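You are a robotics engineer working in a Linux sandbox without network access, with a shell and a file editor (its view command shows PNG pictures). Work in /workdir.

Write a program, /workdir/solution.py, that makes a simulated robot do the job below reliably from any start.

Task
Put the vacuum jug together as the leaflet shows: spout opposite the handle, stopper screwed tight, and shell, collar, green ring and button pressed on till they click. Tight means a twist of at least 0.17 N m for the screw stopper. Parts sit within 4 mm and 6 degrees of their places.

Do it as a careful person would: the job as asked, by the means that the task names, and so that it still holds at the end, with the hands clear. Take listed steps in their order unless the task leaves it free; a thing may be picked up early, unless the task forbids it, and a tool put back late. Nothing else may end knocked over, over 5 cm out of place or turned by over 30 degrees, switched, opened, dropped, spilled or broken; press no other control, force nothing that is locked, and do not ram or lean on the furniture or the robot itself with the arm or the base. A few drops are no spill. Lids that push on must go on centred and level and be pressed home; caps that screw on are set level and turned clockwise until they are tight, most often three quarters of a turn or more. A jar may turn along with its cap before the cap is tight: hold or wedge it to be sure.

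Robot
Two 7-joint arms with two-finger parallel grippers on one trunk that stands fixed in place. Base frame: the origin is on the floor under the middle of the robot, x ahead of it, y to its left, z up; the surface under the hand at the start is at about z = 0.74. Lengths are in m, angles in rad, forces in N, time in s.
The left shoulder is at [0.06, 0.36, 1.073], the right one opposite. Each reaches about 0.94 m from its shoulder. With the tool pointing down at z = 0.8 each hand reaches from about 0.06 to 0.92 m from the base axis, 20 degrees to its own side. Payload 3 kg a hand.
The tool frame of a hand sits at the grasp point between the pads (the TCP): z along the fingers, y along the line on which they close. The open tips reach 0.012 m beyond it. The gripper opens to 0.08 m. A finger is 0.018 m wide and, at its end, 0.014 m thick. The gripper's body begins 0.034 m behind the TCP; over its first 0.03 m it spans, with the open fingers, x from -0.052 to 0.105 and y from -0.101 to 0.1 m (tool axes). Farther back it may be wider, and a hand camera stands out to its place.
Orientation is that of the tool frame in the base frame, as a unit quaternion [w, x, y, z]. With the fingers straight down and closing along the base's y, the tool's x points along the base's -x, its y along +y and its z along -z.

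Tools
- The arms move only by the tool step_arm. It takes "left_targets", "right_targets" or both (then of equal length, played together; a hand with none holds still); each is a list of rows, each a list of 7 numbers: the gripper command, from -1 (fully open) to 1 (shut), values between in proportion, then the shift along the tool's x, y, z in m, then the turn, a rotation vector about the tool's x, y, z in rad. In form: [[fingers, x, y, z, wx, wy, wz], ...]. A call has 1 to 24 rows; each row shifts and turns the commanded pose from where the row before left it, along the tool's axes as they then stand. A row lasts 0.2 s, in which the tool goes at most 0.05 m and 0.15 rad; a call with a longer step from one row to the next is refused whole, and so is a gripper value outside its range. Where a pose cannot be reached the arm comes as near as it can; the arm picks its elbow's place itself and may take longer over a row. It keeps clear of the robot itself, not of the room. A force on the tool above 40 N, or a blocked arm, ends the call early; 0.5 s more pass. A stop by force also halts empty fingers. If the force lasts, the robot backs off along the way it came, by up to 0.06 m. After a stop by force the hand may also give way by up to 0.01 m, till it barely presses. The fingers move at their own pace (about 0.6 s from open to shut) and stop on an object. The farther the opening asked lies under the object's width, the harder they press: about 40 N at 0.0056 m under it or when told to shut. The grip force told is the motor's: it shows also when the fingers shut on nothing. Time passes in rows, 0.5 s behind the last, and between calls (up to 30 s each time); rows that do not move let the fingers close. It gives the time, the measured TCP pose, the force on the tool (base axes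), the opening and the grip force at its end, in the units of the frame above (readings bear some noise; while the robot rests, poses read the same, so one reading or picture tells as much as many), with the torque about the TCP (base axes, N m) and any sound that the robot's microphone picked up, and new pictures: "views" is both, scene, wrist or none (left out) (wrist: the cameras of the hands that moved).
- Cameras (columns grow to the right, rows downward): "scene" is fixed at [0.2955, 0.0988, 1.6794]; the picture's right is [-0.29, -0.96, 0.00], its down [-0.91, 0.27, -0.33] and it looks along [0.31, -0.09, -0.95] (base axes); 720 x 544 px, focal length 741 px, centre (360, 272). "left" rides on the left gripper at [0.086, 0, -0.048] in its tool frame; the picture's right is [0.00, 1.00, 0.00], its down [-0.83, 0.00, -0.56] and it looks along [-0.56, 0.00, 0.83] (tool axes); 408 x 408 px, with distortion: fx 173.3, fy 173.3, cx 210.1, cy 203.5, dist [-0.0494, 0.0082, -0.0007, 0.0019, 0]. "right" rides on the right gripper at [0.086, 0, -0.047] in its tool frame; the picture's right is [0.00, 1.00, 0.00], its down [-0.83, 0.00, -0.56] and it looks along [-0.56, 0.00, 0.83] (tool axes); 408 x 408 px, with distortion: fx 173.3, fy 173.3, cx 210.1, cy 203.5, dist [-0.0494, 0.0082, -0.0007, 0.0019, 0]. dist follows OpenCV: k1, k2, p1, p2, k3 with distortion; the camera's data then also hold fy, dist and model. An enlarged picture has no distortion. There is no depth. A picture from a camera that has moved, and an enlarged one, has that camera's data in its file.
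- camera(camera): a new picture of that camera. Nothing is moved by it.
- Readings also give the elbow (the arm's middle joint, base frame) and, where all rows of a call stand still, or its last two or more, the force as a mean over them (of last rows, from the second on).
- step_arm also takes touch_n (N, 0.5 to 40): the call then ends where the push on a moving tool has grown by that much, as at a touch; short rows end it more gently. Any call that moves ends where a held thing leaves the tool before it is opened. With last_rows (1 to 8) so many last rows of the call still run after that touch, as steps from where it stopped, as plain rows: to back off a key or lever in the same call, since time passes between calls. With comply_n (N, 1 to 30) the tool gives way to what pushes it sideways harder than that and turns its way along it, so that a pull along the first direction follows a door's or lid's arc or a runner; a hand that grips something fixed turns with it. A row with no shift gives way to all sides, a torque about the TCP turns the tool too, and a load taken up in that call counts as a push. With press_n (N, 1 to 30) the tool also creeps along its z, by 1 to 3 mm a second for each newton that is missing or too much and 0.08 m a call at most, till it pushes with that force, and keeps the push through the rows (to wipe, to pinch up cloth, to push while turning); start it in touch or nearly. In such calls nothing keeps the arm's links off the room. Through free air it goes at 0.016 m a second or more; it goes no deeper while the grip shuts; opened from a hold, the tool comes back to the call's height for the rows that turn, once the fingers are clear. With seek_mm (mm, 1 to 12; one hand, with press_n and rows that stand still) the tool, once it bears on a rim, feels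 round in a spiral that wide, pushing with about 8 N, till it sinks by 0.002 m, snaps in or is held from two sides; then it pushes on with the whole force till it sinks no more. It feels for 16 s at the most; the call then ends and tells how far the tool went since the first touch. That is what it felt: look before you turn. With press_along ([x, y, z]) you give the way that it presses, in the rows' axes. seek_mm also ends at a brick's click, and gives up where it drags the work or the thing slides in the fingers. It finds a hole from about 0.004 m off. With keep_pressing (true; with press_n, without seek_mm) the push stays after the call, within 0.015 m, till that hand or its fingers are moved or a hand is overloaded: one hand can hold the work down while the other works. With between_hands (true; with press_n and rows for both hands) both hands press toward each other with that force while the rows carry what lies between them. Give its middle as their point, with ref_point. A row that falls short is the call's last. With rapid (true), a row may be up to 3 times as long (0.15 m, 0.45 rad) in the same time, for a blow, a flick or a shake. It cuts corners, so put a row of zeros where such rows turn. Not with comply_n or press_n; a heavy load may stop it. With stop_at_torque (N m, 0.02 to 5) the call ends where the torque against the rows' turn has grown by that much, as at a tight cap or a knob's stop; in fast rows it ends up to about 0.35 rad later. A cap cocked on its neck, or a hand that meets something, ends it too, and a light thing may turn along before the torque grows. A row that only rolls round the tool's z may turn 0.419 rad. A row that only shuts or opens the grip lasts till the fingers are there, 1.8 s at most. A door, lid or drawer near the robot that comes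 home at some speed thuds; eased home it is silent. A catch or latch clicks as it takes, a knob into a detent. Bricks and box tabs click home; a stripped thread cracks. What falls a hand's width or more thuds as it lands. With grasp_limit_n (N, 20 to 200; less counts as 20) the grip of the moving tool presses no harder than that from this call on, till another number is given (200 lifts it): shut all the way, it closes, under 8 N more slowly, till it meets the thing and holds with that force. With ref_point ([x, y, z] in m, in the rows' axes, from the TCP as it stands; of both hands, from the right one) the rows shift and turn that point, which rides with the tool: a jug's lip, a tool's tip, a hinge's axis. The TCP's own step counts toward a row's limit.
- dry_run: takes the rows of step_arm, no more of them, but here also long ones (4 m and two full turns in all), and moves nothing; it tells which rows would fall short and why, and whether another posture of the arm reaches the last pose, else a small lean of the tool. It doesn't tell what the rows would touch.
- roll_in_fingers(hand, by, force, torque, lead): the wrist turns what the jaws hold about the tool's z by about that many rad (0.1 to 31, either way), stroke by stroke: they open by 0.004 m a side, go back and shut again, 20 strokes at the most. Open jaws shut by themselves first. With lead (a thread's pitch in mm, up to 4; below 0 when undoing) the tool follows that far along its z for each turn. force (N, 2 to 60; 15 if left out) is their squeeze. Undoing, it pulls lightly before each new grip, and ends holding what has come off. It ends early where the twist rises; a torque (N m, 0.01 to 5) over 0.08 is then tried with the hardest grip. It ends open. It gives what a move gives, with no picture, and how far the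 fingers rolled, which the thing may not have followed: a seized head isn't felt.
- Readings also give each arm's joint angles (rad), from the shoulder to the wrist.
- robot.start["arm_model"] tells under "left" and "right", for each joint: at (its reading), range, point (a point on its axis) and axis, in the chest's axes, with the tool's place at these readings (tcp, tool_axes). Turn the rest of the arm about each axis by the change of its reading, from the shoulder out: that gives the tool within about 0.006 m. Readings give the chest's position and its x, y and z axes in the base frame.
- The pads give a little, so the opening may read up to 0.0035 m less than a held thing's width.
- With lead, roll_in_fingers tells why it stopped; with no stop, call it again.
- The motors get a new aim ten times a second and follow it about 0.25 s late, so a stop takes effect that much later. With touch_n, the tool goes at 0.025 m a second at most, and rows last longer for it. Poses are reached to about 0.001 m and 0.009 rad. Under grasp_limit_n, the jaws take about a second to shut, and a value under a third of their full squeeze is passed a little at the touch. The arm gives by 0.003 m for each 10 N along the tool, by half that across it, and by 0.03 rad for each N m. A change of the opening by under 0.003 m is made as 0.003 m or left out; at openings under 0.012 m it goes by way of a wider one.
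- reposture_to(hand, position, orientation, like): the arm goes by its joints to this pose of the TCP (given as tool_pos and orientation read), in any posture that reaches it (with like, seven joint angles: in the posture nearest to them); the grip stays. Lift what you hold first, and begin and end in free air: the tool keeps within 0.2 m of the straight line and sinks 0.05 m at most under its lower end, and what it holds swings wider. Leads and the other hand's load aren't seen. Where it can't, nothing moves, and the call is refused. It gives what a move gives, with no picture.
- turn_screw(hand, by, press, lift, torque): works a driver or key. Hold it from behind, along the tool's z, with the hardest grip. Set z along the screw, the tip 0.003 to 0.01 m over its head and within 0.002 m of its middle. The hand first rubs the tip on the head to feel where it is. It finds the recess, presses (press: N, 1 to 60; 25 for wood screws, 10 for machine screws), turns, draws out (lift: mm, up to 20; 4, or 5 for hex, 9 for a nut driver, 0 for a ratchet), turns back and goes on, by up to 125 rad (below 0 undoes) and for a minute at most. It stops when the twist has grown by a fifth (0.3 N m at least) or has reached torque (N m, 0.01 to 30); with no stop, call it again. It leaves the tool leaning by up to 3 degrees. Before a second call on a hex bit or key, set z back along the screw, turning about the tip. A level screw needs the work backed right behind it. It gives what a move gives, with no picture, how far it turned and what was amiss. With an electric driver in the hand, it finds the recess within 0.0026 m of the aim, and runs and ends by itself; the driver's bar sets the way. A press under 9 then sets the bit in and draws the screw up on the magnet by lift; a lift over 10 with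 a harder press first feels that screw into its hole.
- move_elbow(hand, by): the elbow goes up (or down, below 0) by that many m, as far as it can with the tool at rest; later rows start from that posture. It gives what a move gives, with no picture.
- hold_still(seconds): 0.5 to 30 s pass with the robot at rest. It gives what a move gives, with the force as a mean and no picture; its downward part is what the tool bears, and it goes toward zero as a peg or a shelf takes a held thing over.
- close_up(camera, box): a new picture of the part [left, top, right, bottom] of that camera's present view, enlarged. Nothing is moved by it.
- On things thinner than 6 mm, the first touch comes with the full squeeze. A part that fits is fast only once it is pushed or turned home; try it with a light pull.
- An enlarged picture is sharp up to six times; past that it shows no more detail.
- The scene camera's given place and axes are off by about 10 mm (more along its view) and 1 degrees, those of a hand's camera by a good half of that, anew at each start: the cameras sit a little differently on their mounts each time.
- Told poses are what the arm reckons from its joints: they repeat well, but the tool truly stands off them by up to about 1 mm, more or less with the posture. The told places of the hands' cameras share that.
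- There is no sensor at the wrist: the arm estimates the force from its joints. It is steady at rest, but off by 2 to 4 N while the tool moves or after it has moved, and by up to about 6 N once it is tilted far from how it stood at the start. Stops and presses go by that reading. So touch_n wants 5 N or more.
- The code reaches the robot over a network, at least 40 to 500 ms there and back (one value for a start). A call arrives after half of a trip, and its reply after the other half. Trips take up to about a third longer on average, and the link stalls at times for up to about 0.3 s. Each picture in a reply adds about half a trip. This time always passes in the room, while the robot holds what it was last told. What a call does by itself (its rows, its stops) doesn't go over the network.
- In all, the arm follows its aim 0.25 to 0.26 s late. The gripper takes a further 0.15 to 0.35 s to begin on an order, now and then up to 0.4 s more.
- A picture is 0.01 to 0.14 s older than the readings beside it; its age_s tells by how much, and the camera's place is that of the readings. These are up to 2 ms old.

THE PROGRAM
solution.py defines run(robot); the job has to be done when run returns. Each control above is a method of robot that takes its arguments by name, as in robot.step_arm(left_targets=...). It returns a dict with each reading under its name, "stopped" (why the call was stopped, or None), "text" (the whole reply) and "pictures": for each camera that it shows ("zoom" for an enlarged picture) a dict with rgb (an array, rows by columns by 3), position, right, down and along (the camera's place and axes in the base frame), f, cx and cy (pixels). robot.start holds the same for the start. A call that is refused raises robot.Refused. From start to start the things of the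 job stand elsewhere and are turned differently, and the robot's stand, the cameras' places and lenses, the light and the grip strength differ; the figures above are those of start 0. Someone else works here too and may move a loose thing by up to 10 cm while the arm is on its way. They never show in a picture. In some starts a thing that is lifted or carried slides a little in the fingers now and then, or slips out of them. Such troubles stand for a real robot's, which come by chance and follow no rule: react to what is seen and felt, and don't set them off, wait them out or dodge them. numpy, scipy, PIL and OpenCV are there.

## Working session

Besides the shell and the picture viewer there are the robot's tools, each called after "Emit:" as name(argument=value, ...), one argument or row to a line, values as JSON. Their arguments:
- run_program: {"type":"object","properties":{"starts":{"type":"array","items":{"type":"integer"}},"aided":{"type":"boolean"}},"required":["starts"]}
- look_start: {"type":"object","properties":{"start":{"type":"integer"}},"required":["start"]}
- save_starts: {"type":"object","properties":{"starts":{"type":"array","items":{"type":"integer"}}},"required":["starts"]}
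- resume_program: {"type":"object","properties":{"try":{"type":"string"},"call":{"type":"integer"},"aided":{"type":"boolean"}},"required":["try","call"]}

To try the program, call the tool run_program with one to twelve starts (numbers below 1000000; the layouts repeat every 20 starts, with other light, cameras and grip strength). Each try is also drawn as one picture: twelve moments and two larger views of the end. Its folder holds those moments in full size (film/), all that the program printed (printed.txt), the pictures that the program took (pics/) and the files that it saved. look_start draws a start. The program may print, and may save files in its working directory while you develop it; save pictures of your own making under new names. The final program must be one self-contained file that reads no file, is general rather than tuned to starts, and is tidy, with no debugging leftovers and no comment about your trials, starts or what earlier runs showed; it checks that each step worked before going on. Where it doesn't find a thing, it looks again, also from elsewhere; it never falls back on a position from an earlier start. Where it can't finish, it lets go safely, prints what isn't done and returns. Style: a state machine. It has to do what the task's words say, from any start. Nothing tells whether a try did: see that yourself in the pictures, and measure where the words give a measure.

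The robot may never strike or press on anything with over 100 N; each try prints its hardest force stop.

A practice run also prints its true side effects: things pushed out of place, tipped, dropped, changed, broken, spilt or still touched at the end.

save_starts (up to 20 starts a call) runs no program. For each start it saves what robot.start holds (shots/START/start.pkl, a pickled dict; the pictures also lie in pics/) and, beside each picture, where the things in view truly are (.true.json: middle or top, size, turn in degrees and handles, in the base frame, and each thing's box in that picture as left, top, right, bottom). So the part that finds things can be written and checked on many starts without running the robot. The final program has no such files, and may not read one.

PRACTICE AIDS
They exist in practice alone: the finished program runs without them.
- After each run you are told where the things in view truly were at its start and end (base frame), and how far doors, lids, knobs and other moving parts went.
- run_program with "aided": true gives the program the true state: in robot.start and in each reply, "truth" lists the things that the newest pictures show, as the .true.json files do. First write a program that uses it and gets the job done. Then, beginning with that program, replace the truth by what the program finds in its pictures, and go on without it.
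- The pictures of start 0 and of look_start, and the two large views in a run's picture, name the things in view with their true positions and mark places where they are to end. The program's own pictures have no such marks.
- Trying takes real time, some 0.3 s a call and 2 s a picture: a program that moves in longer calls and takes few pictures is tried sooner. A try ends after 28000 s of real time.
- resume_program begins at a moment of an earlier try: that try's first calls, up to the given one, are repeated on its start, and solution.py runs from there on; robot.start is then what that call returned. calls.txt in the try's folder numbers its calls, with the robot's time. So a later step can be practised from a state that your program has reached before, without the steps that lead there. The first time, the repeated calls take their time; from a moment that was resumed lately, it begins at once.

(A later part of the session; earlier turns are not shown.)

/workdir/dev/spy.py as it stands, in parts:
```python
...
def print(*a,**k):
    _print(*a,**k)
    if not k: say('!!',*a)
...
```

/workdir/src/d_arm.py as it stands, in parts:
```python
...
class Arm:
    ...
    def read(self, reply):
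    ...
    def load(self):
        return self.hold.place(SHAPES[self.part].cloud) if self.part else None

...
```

View /workdir/runs/081_start222/film.png

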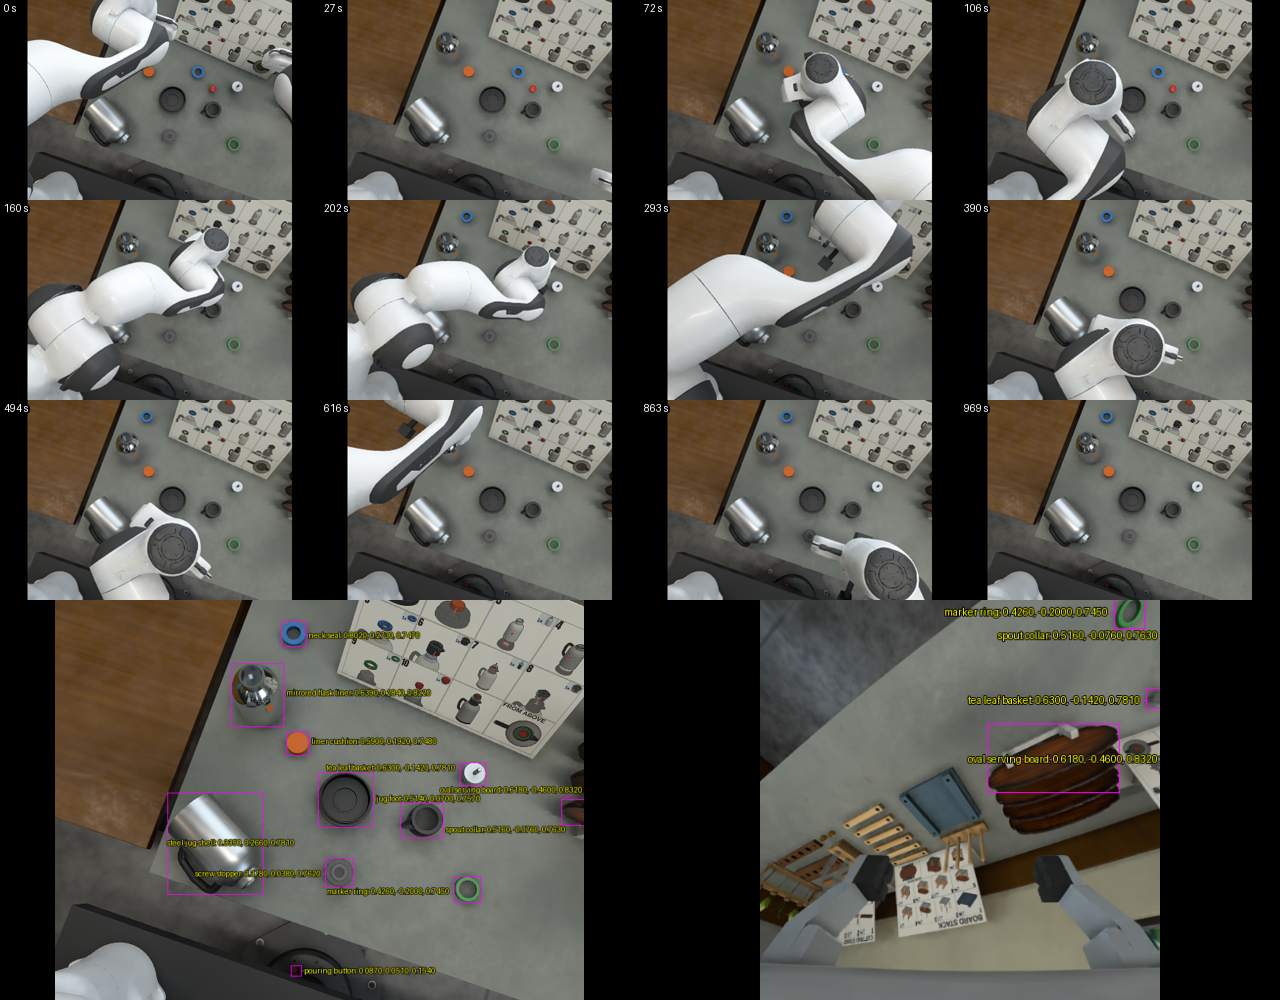

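```bash
cd /workdir; cat > dev/t42.py <<'E'
import re,glob,pickle,os,numpy as np
np.set_printoptions(precision=3,suppress=True,linewidth=200)
for f in sorted(glob.glob('/workdir/runs/*/log.txt')):
    d=os.path.dirname(f);L=open(f).read().split('\n')
    if not os.path.exists(d+'/joints.pkl'): continue
    J=pickle.load(open(d+'/joints.pkl','rb'))
    for i,l in enumerate(L):
        m=re.match(r'!! (\w+): the (\w+) has left',l)
        if not m: continue
        c=int(re.search(r' c(\d+)',L[i+1]).group(1)) if re.search(r' c(\d+)',L[i+1]) else None
        js=[j for j in J if j[0]<=c];j=js[-1];prev=[k for k in js[:-1] if k[1]==j[1]][-1]
        row=re.search(r'row (\d+)',L[i-1]);found=None
        for k in L[i+1:i+14]:
            q=re.search(m.group(2)[:4]+r'\[ *(-?\d+) +(-?\d+)\](/?)',k)
            if q: found=np.array([int(q.group(1)),int(q.group(2))])/1e3;ly=q.group(3);break
        way=np.array(j[2])-np.array(prev[2]);u=way[:2]/max(np.linalg.norm(way[:2]),1e-9)
        print(d.split('/')[-1],m.group(1),m.group(2),'c',c,'row',row and row.group(1),'at',np.array(j[2]),'went',way,'found',None if found is None else 'along %.3f side %.3f %s'%((found-j[2][:2])@u,np.cross(np.r_[u,0],np.r_[found-j[2][:2],0])[2],ly))
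E
python3 dev/t42.py
```

```text
048_start108 pick liner c 119 row 4 at [0.654 0.284 0.927] went [-0.   -0.    0.03] found along 0.001 side 0.002 
048_start108 pick shell c 198 row 4 at [0.403 0.253 0.938] went [-0.    0.    0.03] found along -0.000 side -0.014 
048_start108 aim ring c 525 row 12 at [0.623 0.086 1.03 ] went [-0.026  0.217  0.246] found along 0.079 side -0.058 
050_start102 pick shell c 182 row 8 at [0.316 0.182 0.873] went [0.    0.    0.081] found along 0.070 side 0.017 
051_start115 aim shell c 173 row 3 at [0.382 0.256 1.03 ] went [0.    0.    0.094] found along 0.023 side -0.013 
051_start115 aim ring c 481 row 9 at [0.531 0.016 0.971] went [0.059 0.16  0.187] found along -0.040 side 0.002 
051_start116 aim liner c 145 row 4 at [0.608 0.151 0.96 ] went [ 0.002 -0.08   0.033] found along -0.081 side -0.001 
051_start117 aim ring c 436 row 9 at [ 0.642 -0.077  0.967] went [0.084 0.165 0.183] found along -0.041 side 0.007 
068_start140 set_aside basket c 83 row 4 at [ 0.586 -0.074  0.886] went [-0.091  0.002  0.029] found along -0.068 side 0.083 /
075_start149 aim button c 579 row 14 at [0.65  0.214 1.004] went [0.269 0.314 0.209] found along -0.047 side 0.017 
075_start157 aim basket c 339 row 11 at [ 0.592 -0.036  1.065] went [0.142 0.139 0.208] found along -0.060 side 0.007 /
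078_start169 aim liner c 118 row 5 at [0.609 0.161 0.972] went [-0.038 -0.103  0.045] found along -0.060 side 0.004 
078_start173 set_aside ring c 82 row 19 at [ 0.518 -0.362  0.906] went [-0.135 -0.24   0.121] found along -0.025 side 0.006 
078_start173 aim ring c 553 row 9 at [ 0.628 -0.262  0.994] went [0.091 0.082 0.21 ] found along -0.056 side 0.003 
081_start222 set_aside button c 101 row 12 at [ 0.383 -0.084  0.852] went [-0.22  -0.022  0.058] found along -0.478 side 0.338 
```

```bash
cd /workdir && ls && ls src dev && wc -l src/*.py && cat src/d_arm.py
```

```text
dev
log.txt
pics
runs
shots
solution.py
src
src_old
start0
v
dev:
e60.py
e61.py
e62.py
e63.py
e64.py
e65.py
e70.py
e71.py
e72.py
e73.py
e74.py
e80.py
e81.py
e82.py
ed.py
exp1.py
harness.py
load.py
lv.py
m008.npy
mk.py
o0.txt
o1.txt
r1.py
r2.py
r3.py
r4.py
r5.py
sheet.py
show.py
spy.py
st.py
sum.py
survey_prog.py
t1.py
t10.py
t11.py
t12.py
t13.py
t14.py
t15.py
t16.py
t17.py
t2.py
t3.py
t30.py
t31.py
t32.py
t33.py
t34.py
t35.py
t36.py
t4.py
t40.py
t41.py
t42.py
t5.py
t6.py
t7.py
t8.py
t9.py
vis0.py
x1.py
x10.py
x11.py
x12.py
x13.py
x14.py
x15.py
x16.py
x17.py
x18.py
x19.py
x2.py
x20.py
x21.py
x22.py
x23.py
x24.py
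x25.py
x26.py
x27.py
x28.py
x29.py
x3.py
x30.py
x31.py
x32.py
x33.py
x4.py
x40.py
x5.py
x6.py
x7.py
x8.py
x9.py
xl2.py
xl3.py
xlib.py

src:
a_base.py
b_shapes.py
c_view.py
d_arm.py
e_room.py
f_find.py
g_plan.py
h_job.py
   125 src/a_base.py
   178 src/b_shapes.py
   235 src/c_view.py
   234 src/d_arm.py
   102 src/e_room.py
   188 src/f_find.py
   336 src/g_plan.py
   753 src/h_job.py
  2151 total

# ---------------------------------------------------------------- the arms

class Camera:
    """A hand camera: where it is told to sit on the tool, and the correction to that."""

    def __init__(self, picture, tool):
        self.fix = Pose()
        self.mount = Pose()
        self.calibrated = False
        self.lens = View(picture, self, 0.0)
        self.mount = tool.inverse() @ self.lens.told

    def frame(self, tool, points):
        """The square of the picture that shows these points, as far as it can."""
        pixels = self.lens.project(points, tool @ self.mount @ self.fix)
        size = min(self.lens.clear.shape)
        low, high = np.clip(pixels.min(0), 0, size), np.clip(pixels.max(0), 0, size)
        side = int(np.clip((high - low).max(), size / 6, size))
        left, top = np.clip((low + high - side) / 2, 0, size - side).astype(int).tolist()
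        return [left, top, left + side, top + side]


class Arm:
    """An arm with its gripper and camera.

    part is the name of what it holds, width that part's width there, and hold its pose in the tool's frame.
    barred lists the tool poses to which it has failed to come down; caught tells that its joints did not let it go on.
    """
    WIDEST = 0.08
    UPPER_ARM, FOREARM, WRIST_OFFSET, HAND = 0.3266, 0.3928, 0.088, 0.207
    ELBOW_SET = 0.255
    ROLL_RANGE = (-3.648, 2.077)
    GIVE = 0.4 * MM
    MOST_ROWS = 24

    def __init__(self, robot, side):
        self.robot, self.side = robot, side
        self.sign = 1 if side == "left" else -1
        self.shoulder = np.array([0.06, 0.36 * self.sign, 1.073])
        self.fingers = -1.0
        self.part, self.width, self.hold = None, 0.0, Pose()
        self.bias = np.zeros(3)
        self.heard = Counter()
        self.barred, self.caught = [], False
        self.read(robot.start)
        self.camera = Camera(robot.start["pictures"][side], self.pose)

    def read(self, reply):
        w, x, y, z = reply[f"{self.side}_orientation"]
        self.pose = Pose(reply[f"{self.side}_tool_pos"] + self.bias, Rotation.from_quat([x, y, z, w]).as_matrix())
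        self.push = reply[f"{self.side}_force"][2]
        self.twist = reply[f"{self.side}_moment"][2]
        self.opening = reply[f"{self.side}_grip_width"]
        self.gripping = self.opening > 3 * MM and reply[f"{self.side}_grip_force"] > 1
        self.joints = reply[f"{self.side}_joint angles"]
        self.elbow = np.array(reply[f"{self.side}_elbow"])
        self.stopped = reply["stopped"]
        self.leaning = "leant" in reply.get("text", "") or "blocked" in str(self.stopped)
        self.heard.update(str(reply.get("heard")).split(", "))
        self.time = reply["t"]

    @property
    def part_pose(self):
        return self.pose @ self.hold

    @property
    def load(self):
        return self.hold.place(SHAPES[self.part].cloud) if self.part else None

    @property
    def spread(self):
        """The opening that the fingers have or are on their way to."""
        return max(self.opening, (1 - self.fingers) * self.WIDEST / 2)

    @property
    def press_way(self):
        """The way (tool axes) to press straight down; the arm gives outward under the load."""
        return (0.2 * heading(bearing(self.shoulder - self.pose.p)) - UP) @ self.pose.R

    def posture(self, tool):
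        """Where the raised elbow and the wrist are for a tool pose, and the angle of the last joint."""
        root, elbow = tool.p - self.HAND * tool.axis, self.shoulder + self.UPPER_ARM * UP
        for _ in range(3):
            back = unit(elbow - root - (elbow - root) @ tool.axis * tool.axis)
            wrist = root + self.WRIST_OFFSET * back
            span = np.linalg.norm(wrist - self.shoulder)
            out = (wrist - self.shoulder) / span
            cosine = np.clip((self.UPPER_ARM ** 2 + span ** 2 - self.FOREARM ** 2) / (2 * span * self.UPPER_ARM), -1, 1)
            elbow = self.shoulder + self.UPPER_ARM * (cosine * out + np.sqrt(1 - cosine ** 2) * unit(UP - out[2] * out))
        middle = np.mean(self.ROLL_RANGE)
        return elbow, wrist, middle + wrap(self.sign * bearing(back @ tool.R) - middle)

    def reaches(self, tool, strictly=True):
        """Whether the arm gets there: not too far out or in, not rolled too far, the wrist not bent backward."""
        if strictly and any(apart(tool.p, pose.p) < 0.025 and np.linalg.norm(tool.R - pose.R) < 0.35
                            for pose in self.barred):
            return False
        spare_roll, near, far, least_bend = (0.15, 0.24, 0.708, 0.22) if strictly else (0.0, 0.21, 0.714, 0.12)
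        elbow, wrist, roll = self.posture(tool)
        root, other = tool.p - self.HAND * tool.axis, self.shoulder * [1, -1, 1]
        hinge = unit(np.cross(root - self.shoulder, UP))
        return (near < np.linalg.norm(wrist - self.shoulder) < far
                and min(apart(wrist, other), apart(root, other)) > near + 0.01
                and self.ROLL_RANGE[0] + spare_roll < roll < self.ROLL_RANGE[1] - spare_roll
                and tool.axis @ np.cross(unit(root - elbow), hinge) + 0.6 * abs(tool.axis @ hinge) > least_bend)

    def can_follow(self, way):
        """Asks the robot, without moving, whether the arm gets through these poses."""
        way = [self.pose, *way[::-len(way) // self.MOST_ROWS][::-1]]
        steps = [last.inverse() @ pose for last, pose in zip(way, way[1:])]
        reply = self.robot.dry_run(**{f"{self.side}_targets": [self.row(step.p, turn_of(step.R)) for step in steps]})
        return "every row is in reach" in reply["text"]

    def roll_left(self, way):
        """How far the last joint can still turn the tool clockwise (1) or anticlockwise (-1)."""
        _, _, roll = self.posture(self.pose)
        return (roll - self.ROLL_RANGE[0] if way * self.sign > 0 else self.ROLL_RANGE[1] - roll) - 0.25

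    def sweep(self, start, goal):
        """Poses from start to goal, turning the way round that the last joint allows."""
        swing = bearing(goal.p - self.shoulder) - bearing(start.p - self.shoulder)
        likely = self.sign * (self.posture(goal)[2] - self.posture(start)[2]) + swing
        spin = likely + wrap(bearing(goal.R[:, 1]) - bearing(start.R[:, 1]) - likely)
        lean = turn_of((turn_z(spin) @ start.R).T @ goal.R)
        count = int(max(np.linalg.norm(goal.p - start.p) / 0.04, np.hypot(spin, np.linalg.norm(lean)) / 0.13)) + 1
        return [Pose(start.p + share * (goal.p - start.p), turn_z(share * spin) @ start.R @ turn(share * lean))
                for share in np.arange(1, count + 1) / count]

    def row(self, shift=(0, 0, 0), spin=(0, 0, 0)):
        return [self.fingers, *map(float, shift), *map(float, spin)]

    def rows(self, way, step):
        rows, last = [], self.pose
        for pose in way:
            shift, spin = pose.p - last.p, turn_of(last.R.T @ pose.R)
            count = int(max(np.linalg.norm(shift) / step, np.linalg.norm(spin) / 0.14)) + 1
            rows += [self.row(shift @ last.R @ turn(spin * i / count) / count, spin / count) for i in range(count)]
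            last = pose
        return rows

    def play(self, rows, **options):
        self.read(self.robot.step_arm(**{f"{self.side}_targets": rows}, **options))
        if self.part and not self.gripping:
            part, self.part = self.part, None
            raise Trouble(f"the {part} has left the fingers")

    def move(self, *way, step=0.045):
        """Goes through these poses in free air."""
        rows = self.rows(way, step) + [self.row()]
        for first in range(0, len(rows), self.MOST_ROWS):
            batch, expected = rows[first:first + self.MOST_ROWS], self.pose
            for row in batch:
                expected = expected @ Pose(row[1:4], turn(row[4:]))
            self.play(batch)
            if self.stopped or np.linalg.norm(self.pose.p - expected.p) > 0.015:
                self.barred.append(way[-1])
                self.caught = not self.stopped
                raise Trouble(f"the {self.side} arm did not get where it was sent")

    def raise_elbow(self):
        """Brings the elbow, which wanders on long moves, back up. Tells whether the shoulder allowed it."""
        if np.linalg.norm(self.elbow - self.posture(self.pose)[0]) > 0.03:
            self.read(self.robot.move_elbow(hand=self.side, by=0.3))
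        return np.linalg.norm(self.elbow - self.posture(self.pose)[0]) < 0.06 and abs(self.joints[2]) < 1.0

    def unwind(self, goal):
        """Goes, by the joints and in free air, to the plain posture for this pose."""
        elbow, wrist, roll = self.posture(goal)
        swing, upper = bearing(wrist - self.shoulder), elbow - self.shoulder
        lean = np.arctan2(upper @ heading(swing), upper[2]) - self.ELBOW_SET
        like = [-self.sign * swing, lean, 0.0, self.joints[3], 0.0, 1.0, roll]
        x, y, z, w = Rotation.from_matrix(goal.R).as_quat().tolist()
        self.caught = False
        self.read(self.robot.reposture_to(hand=self.side, position=goal.p.tolist(), orientation=[w, x, y, z],
                                          like=[float(angle) for angle in like]))

    def free_air(self, toward):
        """A point high over the table that the arm reaches at ease."""
        return self.shoulder + 0.45 * heading(bearing(toward - self.shoulder)) + 0.157 * UP

    def work_free(self):
        """Creeps up as far as the joints allow, and unwinds."""
        for _ in range(30):
            if self.pose.p[2] < 1.1 + (SHAPES[self.part].height if self.part else 0) and not self.stopped:
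                self.play(self.rows([self.pose.raised(0.04)], 0.02))
        point = self.free_air(self.pose.p)
        self.unwind(tool_down(point, bearing(point - self.shoulder)))

    def settle(self, goal):
        """Corrects what a contact or the joints' friction has left of an error in the pose."""
        for _ in range(3):
            if np.linalg.norm(self.pose.p - goal.p) > 0.6 * MM:
                self.move(goal)

    def descend(self, depth, step):
        """Feels its way straight down. Tells how far short of the depth a touch has stopped it."""
        goal = self.pose.p[2] - depth
        while self.pose.p[2] > goal + MM:
            before = self.pose.p[2]
            self.play(self.rows([self.pose.at_height(goal)], step)[:self.MOST_ROWS], touch_n=6)
            if self.leaning or before - self.pose.p[2] < 1.5 * MM:
                break
            step = min(step, 1.5 * MM) if self.stopped else step
        return self.pose.p[2] - goal

    def set_fingers(self, opening):
        self.fingers = float(np.clip(1 - 2 * opening / self.WIDEST, -1, 1))

    def grip(self, opening, **options):
        self.set_fingers(opening)
        self.play([self.row()], **options)

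    def view(self, picture):
        """A picture of this arm's camera. It also tells the tool's pose more finely than the readings."""
        view = View(picture, self.camera, self.opening)
        if self.camera.calibrated:
            self.bias = self.bias + view.tool.p - self.pose.p
            self.pose = view.tool
        return view

    def look_around(self):
        return self.view(self.robot.camera(camera=self.side)["pictures"][self.side])

    def look_at(self, shape, pose, margin):
        """An enlarged picture of a shape and the margin round it."""
        points = pose.place(shape.extent)[:, None] + margin * np.vstack([np.eye(3), -np.eye(3)])
        box = self.camera.frame(self.pose, points.reshape(-1, 3))
        return self.view(self.robot.close_up(camera=self.side, box=box)["pictures"]["zoom"])

    def hide_part(self, view):
        if self.part:
            view.hide(self.part_pose.place(SHAPES[self.part].hull))
        return view
```

```bash
cd /workdir && cat src/h_job.py
```

```text
# ---------------------------------------------------------------- the job

SURVEY_STATIONS = [(0.36, 0.28, -0.05), (0.59, 0.28, 0.3), (0.59, 0.05, 0.3), (0.36, 0.05, -0.05)]
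CALIBRATION_STATIONS = [(1.6, 0.086, 0.21), (1.2, 0.22, 0.21), (0.2, 0.0, 0.21), (0.2, 0.086, 0.42), (0.0, 0.2, 0.36),
                        (0.0, 0.28, 0.21), (-1.2, 0.22, 0.21), (-2.9, 0.086, 0.21), (-2.9, 0.0, 0.33)]
EXAMINATION_STATIONS = [(0.0, 0.0), (0.6, 0.09), (-0.9, 0.09), (1.5, 0.09), (-1.8, 0.05), (0.3, 0.16)]
MEETING = np.array([0.5, 0.0, 1.15])
SHELL_BORE_Z = 0.151
FAINT, PLAIN, CLEAR, CERTAIN = 0.22, 0.35, 0.45, 0.75
LIGHT_PRESS = 7
TIGHT_TWIST, HARD_TWIST = 0.2, 0.55
SEAL_NIP = 0.035
MOST_TROUBLES, MOST_TIME = 14, 2400


class Job:
    """The state machine. A state is a method that returns the next state.

    survey -> calibrate -> locate -> (examine) -> choose -> approach -> drag or haul -> survey
                                                                     -> pick -> (hand_over) -> carry
    carry -> set_aside -> choose
          -> aim -> (sleeve) -> insert -> press, release or screw and release -> inspect -> choose
    A missing click leads to mend, trouble in any state to recover, and the last state is finish.

    unchecked names a part that has been let go in the jug and not yet been seen there.
    upset names the parts that may have tipped over, each with the places where it was sought in vain.
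    """

    def __init__(self, robot):
        self.robot = robot
        self.arms = [Arm(robot, "left"), Arm(robot, "right")]
        self.world = World(self.arms)
        self.views = []
        self.move = None
        self.unchecked = None
        self.upset = {}
        self.jug_lost = False
        self.troubles = 0
        self.setbacks = 0
        self.latched_before = 0
        self.clicks_given_up = 0
        self.twists = []
        self.doubts = []

    def run(self):
        state = self.survey
        while state:
            try:
                state = state()
            except (Trouble, self.robot.Refused) as trouble:
                print(f"{state.__name__}: {trouble}")
                self.troubles += 1
                state = self.recover if state != self.finish else None
        if self.clicks_missing > 0:
            self.doubts.append("a joint was not heard to click, or has come open")
        for name in self.world.to_do:
            print(f"Not done: the {name} is not fitted.")
        for reason in self.doubts:
            print(f"Not sure: {reason}.")
        if not self.world.to_do and not self.doubts:
            print("The jug is put together.")

    @property
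    def latched(self):
        """How many joints have clicked and not come open again, by what was heard."""
        return sum(arm.heard["snap"] - arm.heard["pop"] for arm in self.arms)

    @property
    def clicks_missing(self):
        return len(self.world.pressed_on) - self.latched

    @property
    def doubtful(self):
        """The upset parts that are too small for the survey to tell how they lie."""
        return [name for name in self.upset if name in TIPPED and name not in JUG_BODIES]

    @property
    def spent(self):
        return self.troubles > MOST_TROUBLES or self.arm.time > MOST_TIME

    # ------------------------------------------------------------ moving and measuring

    def travel(self, goal, arm=None):
        """Goes up, across and down to the goal, and comes down only with the elbow where the plans have it."""
        arm, obstacles = arm or self.arm, self.world.obstacles()
        way = route(arm, goal, obstacles)
        if apart(arm.pose.p, goal.p) < 0.11 and np.linalg.norm(goal.R - arm.pose.R) < 0.5:
            return arm.move(*way, goal)
        arm.move(*way)
        if not arm.raise_elbow():
            free_air = Pose(arm.free_air(goal.p), goal.R)
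            arm.move(*route(arm, free_air, obstacles), free_air)
            arm.unwind(free_air)
            way = route(arm, goal, obstacles)
            arm.move(*way)
            arm.raise_elbow()
        if way[-1].p[2] > goal.p[2] + MM:
            arm.move(goal)

    def rehearse(self, tool):
        """Whether the arm can come down to this pose; if not, the pose is barred from later plans."""
        arm = self.arm
        if arm.can_follow([*route(arm, tool.raised(0.1), self.world.obstacles()), tool.raised(0.1), tool]):
            return True
        arm.barred.append(tool)
        if len(arm.barred) > 20:
            raise Trouble(f"the {arm.side} arm does not reach as it was planned")
        return False

    def park(self, arm):
        goal = tool_down([0.45, 0.6 * arm.sign, 1.2], 0.5 * arm.sign)
        if apart(arm.pose.p, goal.p) > 0.03:
            self.arm = arm
            self.travel(goal)

    def other(self, arm):
        return self.arms[arm is self.arms[0]]

    def use(self, arm):
        self.park(self.other(arm))
        self.arm = arm

    def overhead(self, point, tool):
        """Where the camera looks straight down on a point, with the hand turned as the tool is."""
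        for back in (0.0, CAMERA_OFFSET / 2, CAMERA_OFFSET):
            found = vantage(self.arm, point, facing(tool), self.world.obstacles(), back, 0.1)
            if found:
                return found
        return tool.raised(0.1)

    def measure(self, shape, guess, tools, reach, freedom):
        """Looks at a shape from each of the tool poses. Gives its pose, or None if it is not there."""
        self.views = []
        for tool in tools:
            self.travel(tool)
            self.views.append(self.arm.hide_part(self.arm.look_at(shape, guess, max(reach))))
            pose = home_in(self.views, shape, guess, reach)
            pose, _ = fit(self.views, shape, pose, freedom, Pose(pose.place(shape.middle)))
            for view in self.views:
                starts = pose, home_in([view], shape, pose, [2 * MM, 2 * MM, 0])
                if all(fit([view], shape, start, doubt(0.3 * MM, 0.3 * MM))[1] < PLAIN for start in starts):
                    return None
        return pose

    def measure_jug(self, name, tool, lifts):
        """Measures by one of its parts where the jug stands: from overhead, then from so far over the tool pose."""
        pose = self.world.parts[name]
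        tools = [self.overhead(top(name, pose), tool), *map(tool.raised, lifts)]
        seen = self.measure(FITTED[name], pose, tools, [0.006, 0.006, 0.002], doubt(MM, MM))
        if seen is None:
            self.jug_lost = True
            raise Trouble("the jug is no longer where it was")
        self.world.place_jug(seen.p)
        return seen

    def measure_yaw(self, name, pose):
        """Looks at the handle or the spout, if need be from high above. Gives the pose turned to match."""
        arm, shape, yaw = self.arm, POINTERS[name], facing(self.arm.pose)
        found = [turned_to_fit([arm.look_at(shape, pose, 0.015)], shape, pose, 0.3)]
        for (back, height), swing in itertools.product([(0.025, 0.22), (0.045, 0.15)], (0.0, 0.8, -0.8, 1.8, -1.8)):
            if found[-1][1] >= CLEAR or len(found) > 4:
                break
            tool = vantage(arm, top(name, pose), yaw + swing, self.world.obstacles(), back, height)
            if tool:
                self.travel(tool)
                turned, _ = turned_to_fit([arm.look_at(CLOSE[name], pose, 0.07)], shape, pose, np.pi)
                found.append(turned_to_fit([arm.look_at(shape, turned, 0.015)], shape, turned, 0.1))
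        turned, quality = max(found, key=lambda match: match[1])
        if quality < PLAIN:
            raise Trouble(f"it is not to be seen how the {name} is turned")
        return turned

    def measure_hold(self):
        """Looks how the part sits in the fingers, since it may have slid. Tells whether that could be seen.

        The seal is out of shape while it is nipped across its middle; only the grip's force tells of it then.
        """
        arm = self.arm
        if arm.part == "seal" and arm.width > SEAL_NIP:
            return True
        if slanted(arm.hold) and SHAPES[arm.part].height > 0.05:
            return self.measure_swing()
        shape = CLOSE[arm.part]
        view = arm.look_at(SHAPES["collar"] if arm.part == "collar" else shape, arm.part_pose, 4 * MM)
        sideways = arm.part != "cushion"
        tilt = sideways and shape.height < 0.1
        pose = home_in([view], shape, arm.part_pose, [0, 2 * MM * sideways, 5 * MM], arm.pose.R)
        pose, quality = fit([view], shape, pose, [0, MM * sideways, MM, 0.01 * tilt, 0.02 * tilt, 0],
                            Pose(pose.place(shape.middle), arm.pose.R))
        if quality < CLEAR and tilt:
            other = self.swung(view, shape, 0.0)
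            pose, quality = other if other[1] >= min(CERTAIN, max(quality, FAINT) + 0.35) else (pose, quality)
        if quality < FAINT and sideways:
            return False
        if arm.part == "collar":
            turned, quality = turned_to_fit([view], SHAPES["collar"], pose, 0.1)
            pose = turned if quality >= CLEAR else pose
        arm.hold = arm.pose.inverse() @ pose
        return arm.part != "shell" or self.measure_skirt() or quality >= CLEAR

    def measure_skirt(self):
        """Finds from its lower end how the upright shell hangs, if the steel stands out from what lies behind."""
        arm = self.arm
        view = arm.look_at(SKIRT, arm.part_pose, 8 * MM)
        pose, self.views = arm.part_pose, [view]
        neck = Pose(top("shell", pose))
        skirt, _ = fit([view], SKIRT, home_in([view], SKIRT, pose, [8 * MM, 8 * MM, 0]), doubt(MM, 0))
        pose = neck @ Pose(R=turn_between(pose.axis, neck.p - skirt.p)) @ neck.inverse() @ pose
        pose, quality = fit([view], SKIRT, pose, doubt(0, 0, 0.005), neck)
        if quality >= CLEAR:
            arm.hold = arm.pose.inverse() @ pose
        return quality >= CLEAR

    def measure_swing(self):
        """Finds how far a tall part, held at a slant, has swung toward plumb between the pads."""
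        arm, shape = self.arm, SHAPES[self.arm.part]
        axis, up = arm.hold.axis, arm.pose.R[2]
        plumb = wrap(np.arctan2(up[0], up[2]) - np.arctan2(axis[0], axis[2]))
        pose, quality = self.swung(arm.look_at(shape, arm.part_pose, 0.3 * shape.height), shape, plumb)
        if quality >= PLAIN:
            arm.hold = arm.pose.inverse() @ pose
        return quality >= PLAIN

    def swung(self, view, shape, likely):
        """Fits the held part to the view, supposing that it has slid and swung between the pads."""
        arm, hinge = self.arm, Pose([0, 0, PAD])
        poses = [arm.pose @ hinge @ Pose(R=turn([0, swing, 0])) @ hinge.inverse() @ arm.hold
                 for swing in np.arange(min(likely, 0) - 0.15, max(likely, 0) + 0.16, 0.03)]
        pose, _ = best_match([view], shape, poses, grid(MM, [4 * MM, 2 * MM, 9 * MM]) @ arm.pose.R.T, MM, 8)
        return fit([view], shape, pose, [2 * MM, MM, 2 * MM, 0.03, 0.03, 0.02], arm.pose)

    def check_hold(self):
        if not self.measure_hold():
            raise Trouble(f"the {self.arm.part} does not sit right in the fingers")

    def line_up(self, goal):
        """Brings the held part to the goal, coming at it anew until the arm lands true."""
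        arm = self.arm
        pilot = SHELL_BORE_Z * UP * (arm.part == "shell")
        for attempt in range(8):
            tool = goal @ arm.hold.inverse()
            aside = Pose(tool.p + 3 * MM * unit(np.cross(tool.p - arm.shoulder, UP)) + 4 * MM * UP, tool.R)
            arm.move(aside, tool.raised(4 * MM), tool, step=0.02)
            self.check_hold()
            pose, slack = arm.part_pose, 1 + 0.2 * attempt
            lean = np.linalg.norm(pose.axis - goal.axis) * SHAPES[arm.part].height
            if apart(pose.place(pilot), goal.place(pilot)) < 0.3 * MM * slack and lean < MM * slack:
                return

    def push_home(self, most):
        """Pushes down by small steps until it clicks or the force has grown by most; then eases off."""
        arm, idle = self.arm, self.arm.push
        for _ in range(14):
            if self.latched > self.latched_before or arm.push - idle > most:
                break
            arm.play([arm.row(1.3 * MM * arm.press_way)])
        arm.play([arm.row(-arm.GIVE * max(arm.push - idle - 3, 0) * arm.press_way)])

    def push_with_fingertips(self, name):
        """Comes down on a part that clicks, pushes it home and goes up again."""
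        arm, self.latched_before = self.arm, self.latched
        arm.grip(STEPS[name].pusher)
        arm.descend(0.06, 1.5 * MM)
        self.push_home(33)
        arm.move(arm.pose.raised(0.04), step=0.02)

    def take(self, arm, name, pose, width, side=0.0):
        """Closes the fingers on a part, whose middle then lies so far to the side."""
        before, nip = arm.spread, SEAL_NIP * (name == "seal" and width > SEAL_NIP)
        arm.grip(nip, grasp_limit_n=STEPS[name].squeeze)
        if not (arm.gripping and -0.008 < arm.opening - (nip or width) < 0.002):
            arm.grip(before)
            raise Trouble(f"the fingers have missed the {name}")
        arm.part, arm.width, arm.hold = name, width, arm.pose.inverse() @ pose
        arm.hold.p[1] += side - arm.hold.place(CLOSE[name].middle)[1]

    def let_go(self):
        """Opens the fingers and draws them back. If they jam against something, they try a little higher."""
        arm = self.arm
        arm.part, opening = None, min(arm.width + (0.007 if arm.pose.tilt > 3 else 0.018), arm.WIDEST)
        for _ in range(3):
            arm.grip(opening)
            if arm.opening > opening - 2.5 * MM:
                break
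            arm.grip(0)
            arm.move(arm.pose.raised(4 * MM))
        arm.move(arm.pose @ Pose([0, 0, -0.045]), step=0.02)

    # ------------------------------------------------------------ states: finding things

    def survey(self):
        """Takes pictures of the whole table, from other angles each time."""
        yaw = (0.0, 0.4, -0.4)[self.troubles % 3]
        self.views = []
        for arm in sorted(self.arms, key=lambda arm: arm is not self.arm):
            self.use(arm)
            arm.set_fingers(arm.WIDEST)
            for x, y, pitch in SURVEY_STATIONS:
                self.travel(tool_down([x, y * arm.sign - 0.01, 1.1], yaw, pitch))
                self.views.append(arm.look_around())
        return self.locate if all(arm.camera.calibrated for arm in self.arms) else self.calibrate

    def calibrate(self):
        """Looks at the foot from many sides to learn how each camera sits on its hand."""
        self.world.fixtures = find_leaflet(self.views).place(LEAFLET.cloud)
        foot, shape = find_part(self.views, "foot", self.world.fixtures, step=8 * MM), SHAPES["foot"]
        if foot is None:
            raise Trouble("the foot is not to be seen")
        for arm in sorted(self.arms, key=lambda arm: arm is not self.arm):
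            if arm.camera.calibrated:
< truncated lines 313-462 >
...kind == DRAG else 3 * MM):
            arm.barred.append(tool)
            raise Trouble(f"something is in the way over the {name}")
        return {DRAG: self.drag, HAUL: self.haul}.get(kind, self.pick)

    def drag(self):
        """Pins the part with the fingertips and slides it. It may lag behind, so it is looked for anew."""
        arm, move = self.arm, self.move
        goal = (move.target @ move.hold.inverse()).at_height(arm.pose.p[2])
        rows = [arm.row()] * 5 + arm.rows(arm.sweep(arm.pose, goal), 0.008)
        arm.play(rows, press_n=LIGHT_PRESS, press_along=(-UP @ arm.pose.R).tolist())
        self.world.parts[move.name] = move.target
        arm.move(arm.pose.raised(0.07), step=0.02)
        return self.survey

    def haul(self):
        """Carries the whole jug a little way, just over the table."""
        _, name, arm, _, target, _ = self.move
        self.take(arm, name, self.world.parts[name], STEPS[name].width)
        arm.part, lifted = None, arm.pose.raised(0.01)
        arm.move(lifted, (target @ arm.hold.inverse()).at_height(lifted.p[2]), step=0.008)
        arm.descend(0.015, 1.5 * MM)
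        self.world.place_jug(target.p)
        self.let_go()
        return self.survey

    def pick(self):
        kind, name, arm, hold = self.move[:4]
        pose = self.world.parts[name]
        self.take(arm, name, pose, grasp_width(kind, name), hold.place(CLOSE[name].middle)[1])
        del self.world.parts[name]
        self.upset.pop(name, None)
        arm.move(arm.pose.raised(0.03 + 0.8 * SHAPES[name].height * (pose.stance == LYING)), step=0.012)
        self.check_hold()
        return self.carry

    def hand_over(self):
        """Turns a part over: the hands meet face to face in free air, and the other one takes it by its top."""
        giver, name = self.arm, self.arm.part
        taker = self.other(giver)
        waiting = {arm: tool_down(MEETING + [0, 0.2 * arm.sign, 0.05], np.pi / 4) for arm in self.arms}
        across = {arm: Pose(MEETING, turn([-arm.sign * np.pi / 2, 0, 0]) @ waiting[arm].R) for arm in self.arms}
        taker.set_fingers(2 * SHAPES[name].radius + 0.018)
        for arm in (giver, taker):
            self.travel(waiting[arm], arm)
        self.check_hold()
        grasp, back = STEPS[name].grasp * UP, Pose([0, 0, -0.07])
        offer = Pose(MEETING, across[giver].R @ turn_between(giver.hold.axis, UP)) @ Pose(-giver.hold.place(grasp))
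        try:
            giver.move(offer)
            reach = Pose(giver.part_pose.place(grasp), across[taker].R)
            taker.move(reach @ back)
            taker.move(reach, step=0.015)
            self.take(taker, name, giver.part_pose, 2 * SHAPES[name].radius)
            self.arm, giver.part = taker, None
        finally:
            empty = self.other(self.arm)
            empty.grip(2 * SHAPES[name].radius + 0.018)
            empty.move(empty.pose @ back, step=0.02)
            empty.move(waiting[empty])
            self.arm.move(waiting[self.arm])
        self.use(taker)
        self.check_hold()
        return self.carry

    def carry(self):
        """Decides, by how the part really sits in the hand, where and how it is to be set down."""
        arm, world, name = self.arm, self.world, self.arm.part
        if arm.hold.axis[2] > 0.5:
            return self.hand_over
        for kind, targets, least_gap in world.destinations(self.move, arm):
            move = world.placing(kind, name, arm, arm.hold, targets, ROOMY)
            if move.gap > least_gap:
                if not self.rehearse(move.target @ arm.hold.inverse()):
                    return self.carry
                self.move = move
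                return self.aim if kind == FIT else self.set_aside
        raise Trouble(f"there is no place for the {name}")

    def set_aside(self):
        arm, name, target = self.arm, self.move.name, self.move.target
        for _ in range(3):
            self.travel(target.raised(0.03) @ arm.hold.inverse())
            if self.measure_hold() and np.linalg.norm(arm.part_pose.axis - target.axis) < 0.03:
                break
        arm.move(target.raised(0.012) @ arm.hold.inverse(), step=0.01)
        arm.descend(gap_under(name, arm.part_pose) + 8 * MM, 1.5 * MM)
        pose = arm.part_pose
        if gap_under(name, pose) > 8 * MM:
            self.world.fixtures = np.vstack([self.world.fixtures, pose.p])
            raise Trouble(f"something is in the way under the {name}")
        pose = self.world.parts[name] = on_table(name, pose if self.move.kind == SHIFT else upright(pose.p, pose.yaw))
        self.let_go()
        if slanted(arm.hold) or not self.measure(CLOSE[name], pose, [arm.pose], [0.005, 0.005, 0], doubt(MM, 0)):
            self.upset[name] = []
        return self.choose

    # ------------------------------------------------------------ states: fitting a part

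    def aim(self):
        """Measures, with the hand that holds the part, where the jug stands."""
        arm, name, target = self.arm, self.move.name, self.move.target
        step = STEPS[name]
        seen = self.measure_jug(step.onto, target @ arm.hold.inverse(), [step.entry + 0.02] * (name != "shell"))
        if name == "basket":
            views, seal = self.views[:1], seen.raised(STEPS["seal"].seat - STEPS["collar"].seat)
            bore, quality = fit(views, SEAL_BORE, home_in(views, SEAL_BORE, seal, [2 * MM, 2 * MM, 0]), doubt(MM, 0))
            seen = Pose(0.7 * bore.p + 0.3 * seen.p) if quality >= CLEAR else seen
        self.move = self.move._replace(target=Pose(seen.at_height(target.p[2]).p, target.R))
        return self.sleeve if name == "shell" else self.insert

    def sleeve(self):
        """Lowers the shell over the liner, and aims its neck at the liner's and its skirt at the foot."""
        arm, target, foot = self.arm, self.move.target, self.world.parts["foot"]
        self.travel(target.raised(0.182) @ arm.hold.inverse())
        self.check_hold()
        arm.move(target.raised(0.175) @ arm.hold.inverse())
        if arm.descend(0.13, 0.005) > 3 * MM:
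            raise Trouble("the shell does not go over the liner")
        self.check_hold()
        self.views[0].hide(arm.part_pose.place(SHAPES["shell"].hull))
        shape = SHAPES["foot"]
        seen, quality = fit(self.views, shape, home_in(self.views, shape, foot, [3 * MM, 3 * MM, 0]), doubt(MM, 0))
        if quality >= PLAIN:
            base = seen.at_height(target.p[2]).p
            leaning = turn_between(UP, target.place(SHELL_BORE_Z * UP) - base)
            self.move = self.move._replace(target=Pose(base, leaning @ target.R))
        return self.insert

    def insert(self):
        arm, name, target = self.arm, self.move.name, self.move.target
        step = STEPS[name]
        self.latched_before, self.twists = self.latched, []
        self.line_up(target.raised(step.entry + 3 * MM))
        lowest = target.p[2] + step.grasp + step.rest - 2 * MM
        for feel in (False, True):
            if feel:
                arm.play([arm.row()] * 2, press_n=8, seek_mm=3)
                arm.move(arm.pose.at_height(max(arm.pose.p[2], lowest)))
            arm.descend(arm.pose.p[2] - lowest, 1.5 * MM)
            if arm.part_pose.p[2] - target.p[2] < step.rest + 3 * MM:
                arm.part, self.unchecked, self.setbacks = None, name, 0
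                return self.screw if name == "stopper" else self.release if step.pusher is None else self.press
        raise Trouble(f"the {name} does not go in")

    def press(self):
        """Presses the part on till it clicks: in the grip, and if that slips, with the fingertips."""
        self.push_home(28)
        self.let_go()
        if self.latched <= self.latched_before:
            self.push_with_fingertips(self.move.name)
        return self.inspect

    def mend(self):
        """Presses on the top of the jug, and so on every joint, since one has not clicked or has come open."""
        world, missing = self.world, self.clicks_missing
        topmost, pressed = world.fitted[-1], world.pressed_on[-1]
        point = top(topmost, world.parts[topmost]) + 0.03 * UP
        arm = min(self.arms, key=lambda arm: apart(arm.shoulder, point))
        tools = [tool_down(point, world.spout_yaw() + flip + by) for flip in (0, np.pi) for by in (0, 0.5, -0.5)]
        tool, _ = roomiest(arm, tools, STEPS[pressed].pusher, world.obstacles(*world.fitted), None, ROOMY)
        if tool:
            self.use(arm)
            seen = self.measure_jug(topmost, tool, [0.02])
            arm.move(Pose(seen.at_height(point[2]).p, tool.R), step=0.01)
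            self.push_with_fingertips(pressed)
        if self.clicks_missing >= missing:
            self.clicks_given_up = self.clicks_missing
        return self.choose

    def screw(self):
        """Turns the stopper clockwise till the twist rises.

        The hand presses the jug to the table, so that it turns along only at well over the twist asked for.
        """
        arm, twists = self.arm, self.twists
        grasp = self.world.seats("stopper")[0].raised(0.037)
        first, last = len(twists), len(twists) + (13 if twists else 45)
        for regrip in range(7):
            if regrip or arm.roll_left(1) < 1 or not arm.gripping:
                self.grip_anew(grasp)
            pressing = dict(press_n=LIGHT_PRESS, press_along=arm.press_way.tolist(), keep_pressing=True)
            arm.play([arm.row()] * 5, **pressing)
            done = False
            while not done and arm.gripping and arm.roll_left(1) > 0.3 and arm.pose.p[2] > grasp.p[2] - 5.5 * MM:
                pressing["press_along"] = arm.press_way.tolist()
                arm.play([arm.row(spin=[0, 0, 0.12])] * 3, **pressing)
                twists.append(arm.twist)
                tight = len(twists) >= first + 3 and self.twist_rise(3) > TIGHT_TWIST
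                done = tight or self.twist_rise(1) > HARD_TWIST or len(twists) >= last
            arm.play([arm.row(-arm.GIVE * LIGHT_PRESS * arm.press_way)])
            if done:
                break
        return self.release

    def twist_rise(self, strokes):
        """By how much the twist of the last strokes lies over that of the free turns."""
        return np.mean(self.twists[-strokes:]) - np.median(self.twists[:-3]) if len(self.twists) > 8 else 0.0

    def grip_anew(self, grasp):
        """Opens the fingers, winds the wrist back and takes the stopper again."""
        arm = self.arm
        arm.grip(0.066)
        start = tool_down(grasp.p, facing(arm.pose))
        if apart(arm.pose.p, grasp.p) > 0.005:
            self.travel(start.raised(0.04))
        back = max(arm.roll_left(-1), 0)
        arm.move(*(start.turned(-by) for by in np.linspace(0, back, 20)))
        arm.settle(start.turned(-back))
        arm.grip(0, grasp_limit_n=200)
        if abs(arm.opening - STEPS["stopper"].width) > 2.5 * MM:
            raise Trouble("the fingers have missed the stopper")

    def release(self):
        self.let_go()
        return self.inspect

    def inspect(self):
        """Checks from two sides that the part sits level and at its height."""
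        world, (_, name, arm, hold, target, _) = self.world, self.move
        self.use(arm)
        seat = world.parts[name] = upright(world.seats(name)[0].p, target.yaw)
        tool = seat.turned(0.4 * self.setbacks) @ hold.inverse()
        tool = tool_down(tool.p, facing(arm.pose if name == "stopper" and not self.setbacks else tool))
        tools = [tool.raised(0.045), self.overhead(top(name, seat), tool)]
        seen = self.measure(FITTED[name], seat.raised(3 * MM), tools, [0.004, 0.004, 0.007], doubt(MM, MM, 0.03))
        if seen is None:
            self.jug_lost, self.setbacks = True, self.setbacks + 1
            self.unchecked = name if self.setbacks < 2 else None
            raise Trouble(f"the {name} is not to be seen in the jug")
        unpressed = self.upset.pop(name, None) is not None and STEPS[name].pusher is not None
        home = seen.p[2] - seat.p[2] < 2.5 * MM and seen.tilt < 0.07 and not unpressed
        if not home and name != "stopper":
            world.parts[name], self.unchecked = upright(seen.p, seat.yaw), None
            self.troubles += 1
            return self.choose
        if name in ("shell", "seal", "collar", "stopper"):
            before = world.parts["shell"]
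            shell = world.parts["shell"] = self.measure_yaw("shell", Pose(seen.at_height(before.p[2]).p, before.R))
            world.place_jug(seen.p, shell.yaw)
            if name == "collar" and abs(wrap(self.measure_yaw(name, upright(seen.p, seat.yaw)).yaw - shell.yaw)) > 0.1:
                self.doubts.append("the spout does not seem to be opposite the handle")
            turned_along = abs(wrap(shell.yaw - before.yaw)) > 0.25
            if name == "stopper" and not (home and (turned_along or self.twist_rise(1) > HARD_TWIST)):
                self.troubles += 1
                return self.finish if self.spent or len(self.twists) > 80 else self.screw
        world.fitted.append(name)
        world.place_jug(world.parts["foot"].p)
        self.unchecked = None
        return self.choose

    # ------------------------------------------------------------ states: trouble and the end

    def recover(self):
        """Gets the hand clear and takes the job up again. A part that keeps giving trouble is set down first."""
        arm = self.arm
        if self.troubles > MOST_TROUBLES + 3:
            return self.finish
        arm.play([arm.row()] * 3)
        if not arm.part:
            arm.grip(min(arm.opening + 0.008, arm.WIDEST))
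        for each in self.arms:
            if each.caught:
                each.work_free()
        if arm.pose.p[2] < 1.0 + 0.1 * (arm.part == "shell"):
            arm.move(arm.pose.raised(0.2 if arm.part == "shell" else 0.1), step=0.02)
        if arm.part:
            self.setbacks += 1
            if self.move.kind == FIT and (self.setbacks > 2 or self.spent):
                self.move = self.move._replace(kind=ASIDE, target=None)
            return self.seek_jug if self.jug_lost and not self.spent else self.carry
        if self.spent:
            return self.finish
        if self.move and self.move.name in self.world.to_do and not self.unchecked:
            name = self.move.name
            self.upset.setdefault(name, [])
            if name not in self.world.parts and self.move.kind == FIT and apart(arm.pose.p, self.move.target.p) < 0.03:
                self.unchecked, self.setbacks = name, 1
        return self.inspect if self.unchecked and not self.jug_lost else self.survey

    def finish(self):
        """Takes both hands clear. What is still held is lowered till it rests."""
        arm = self.arm
        if arm.part:
            arm.descend(gap_under(arm.part, arm.part_pose) + 3 * MM, 3 * MM)
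            self.let_go()
        for arm in sorted(self.arms, key=lambda arm: arm is not self.arm):
            self.park(arm)


def run(robot):
    Job(robot).run()
```

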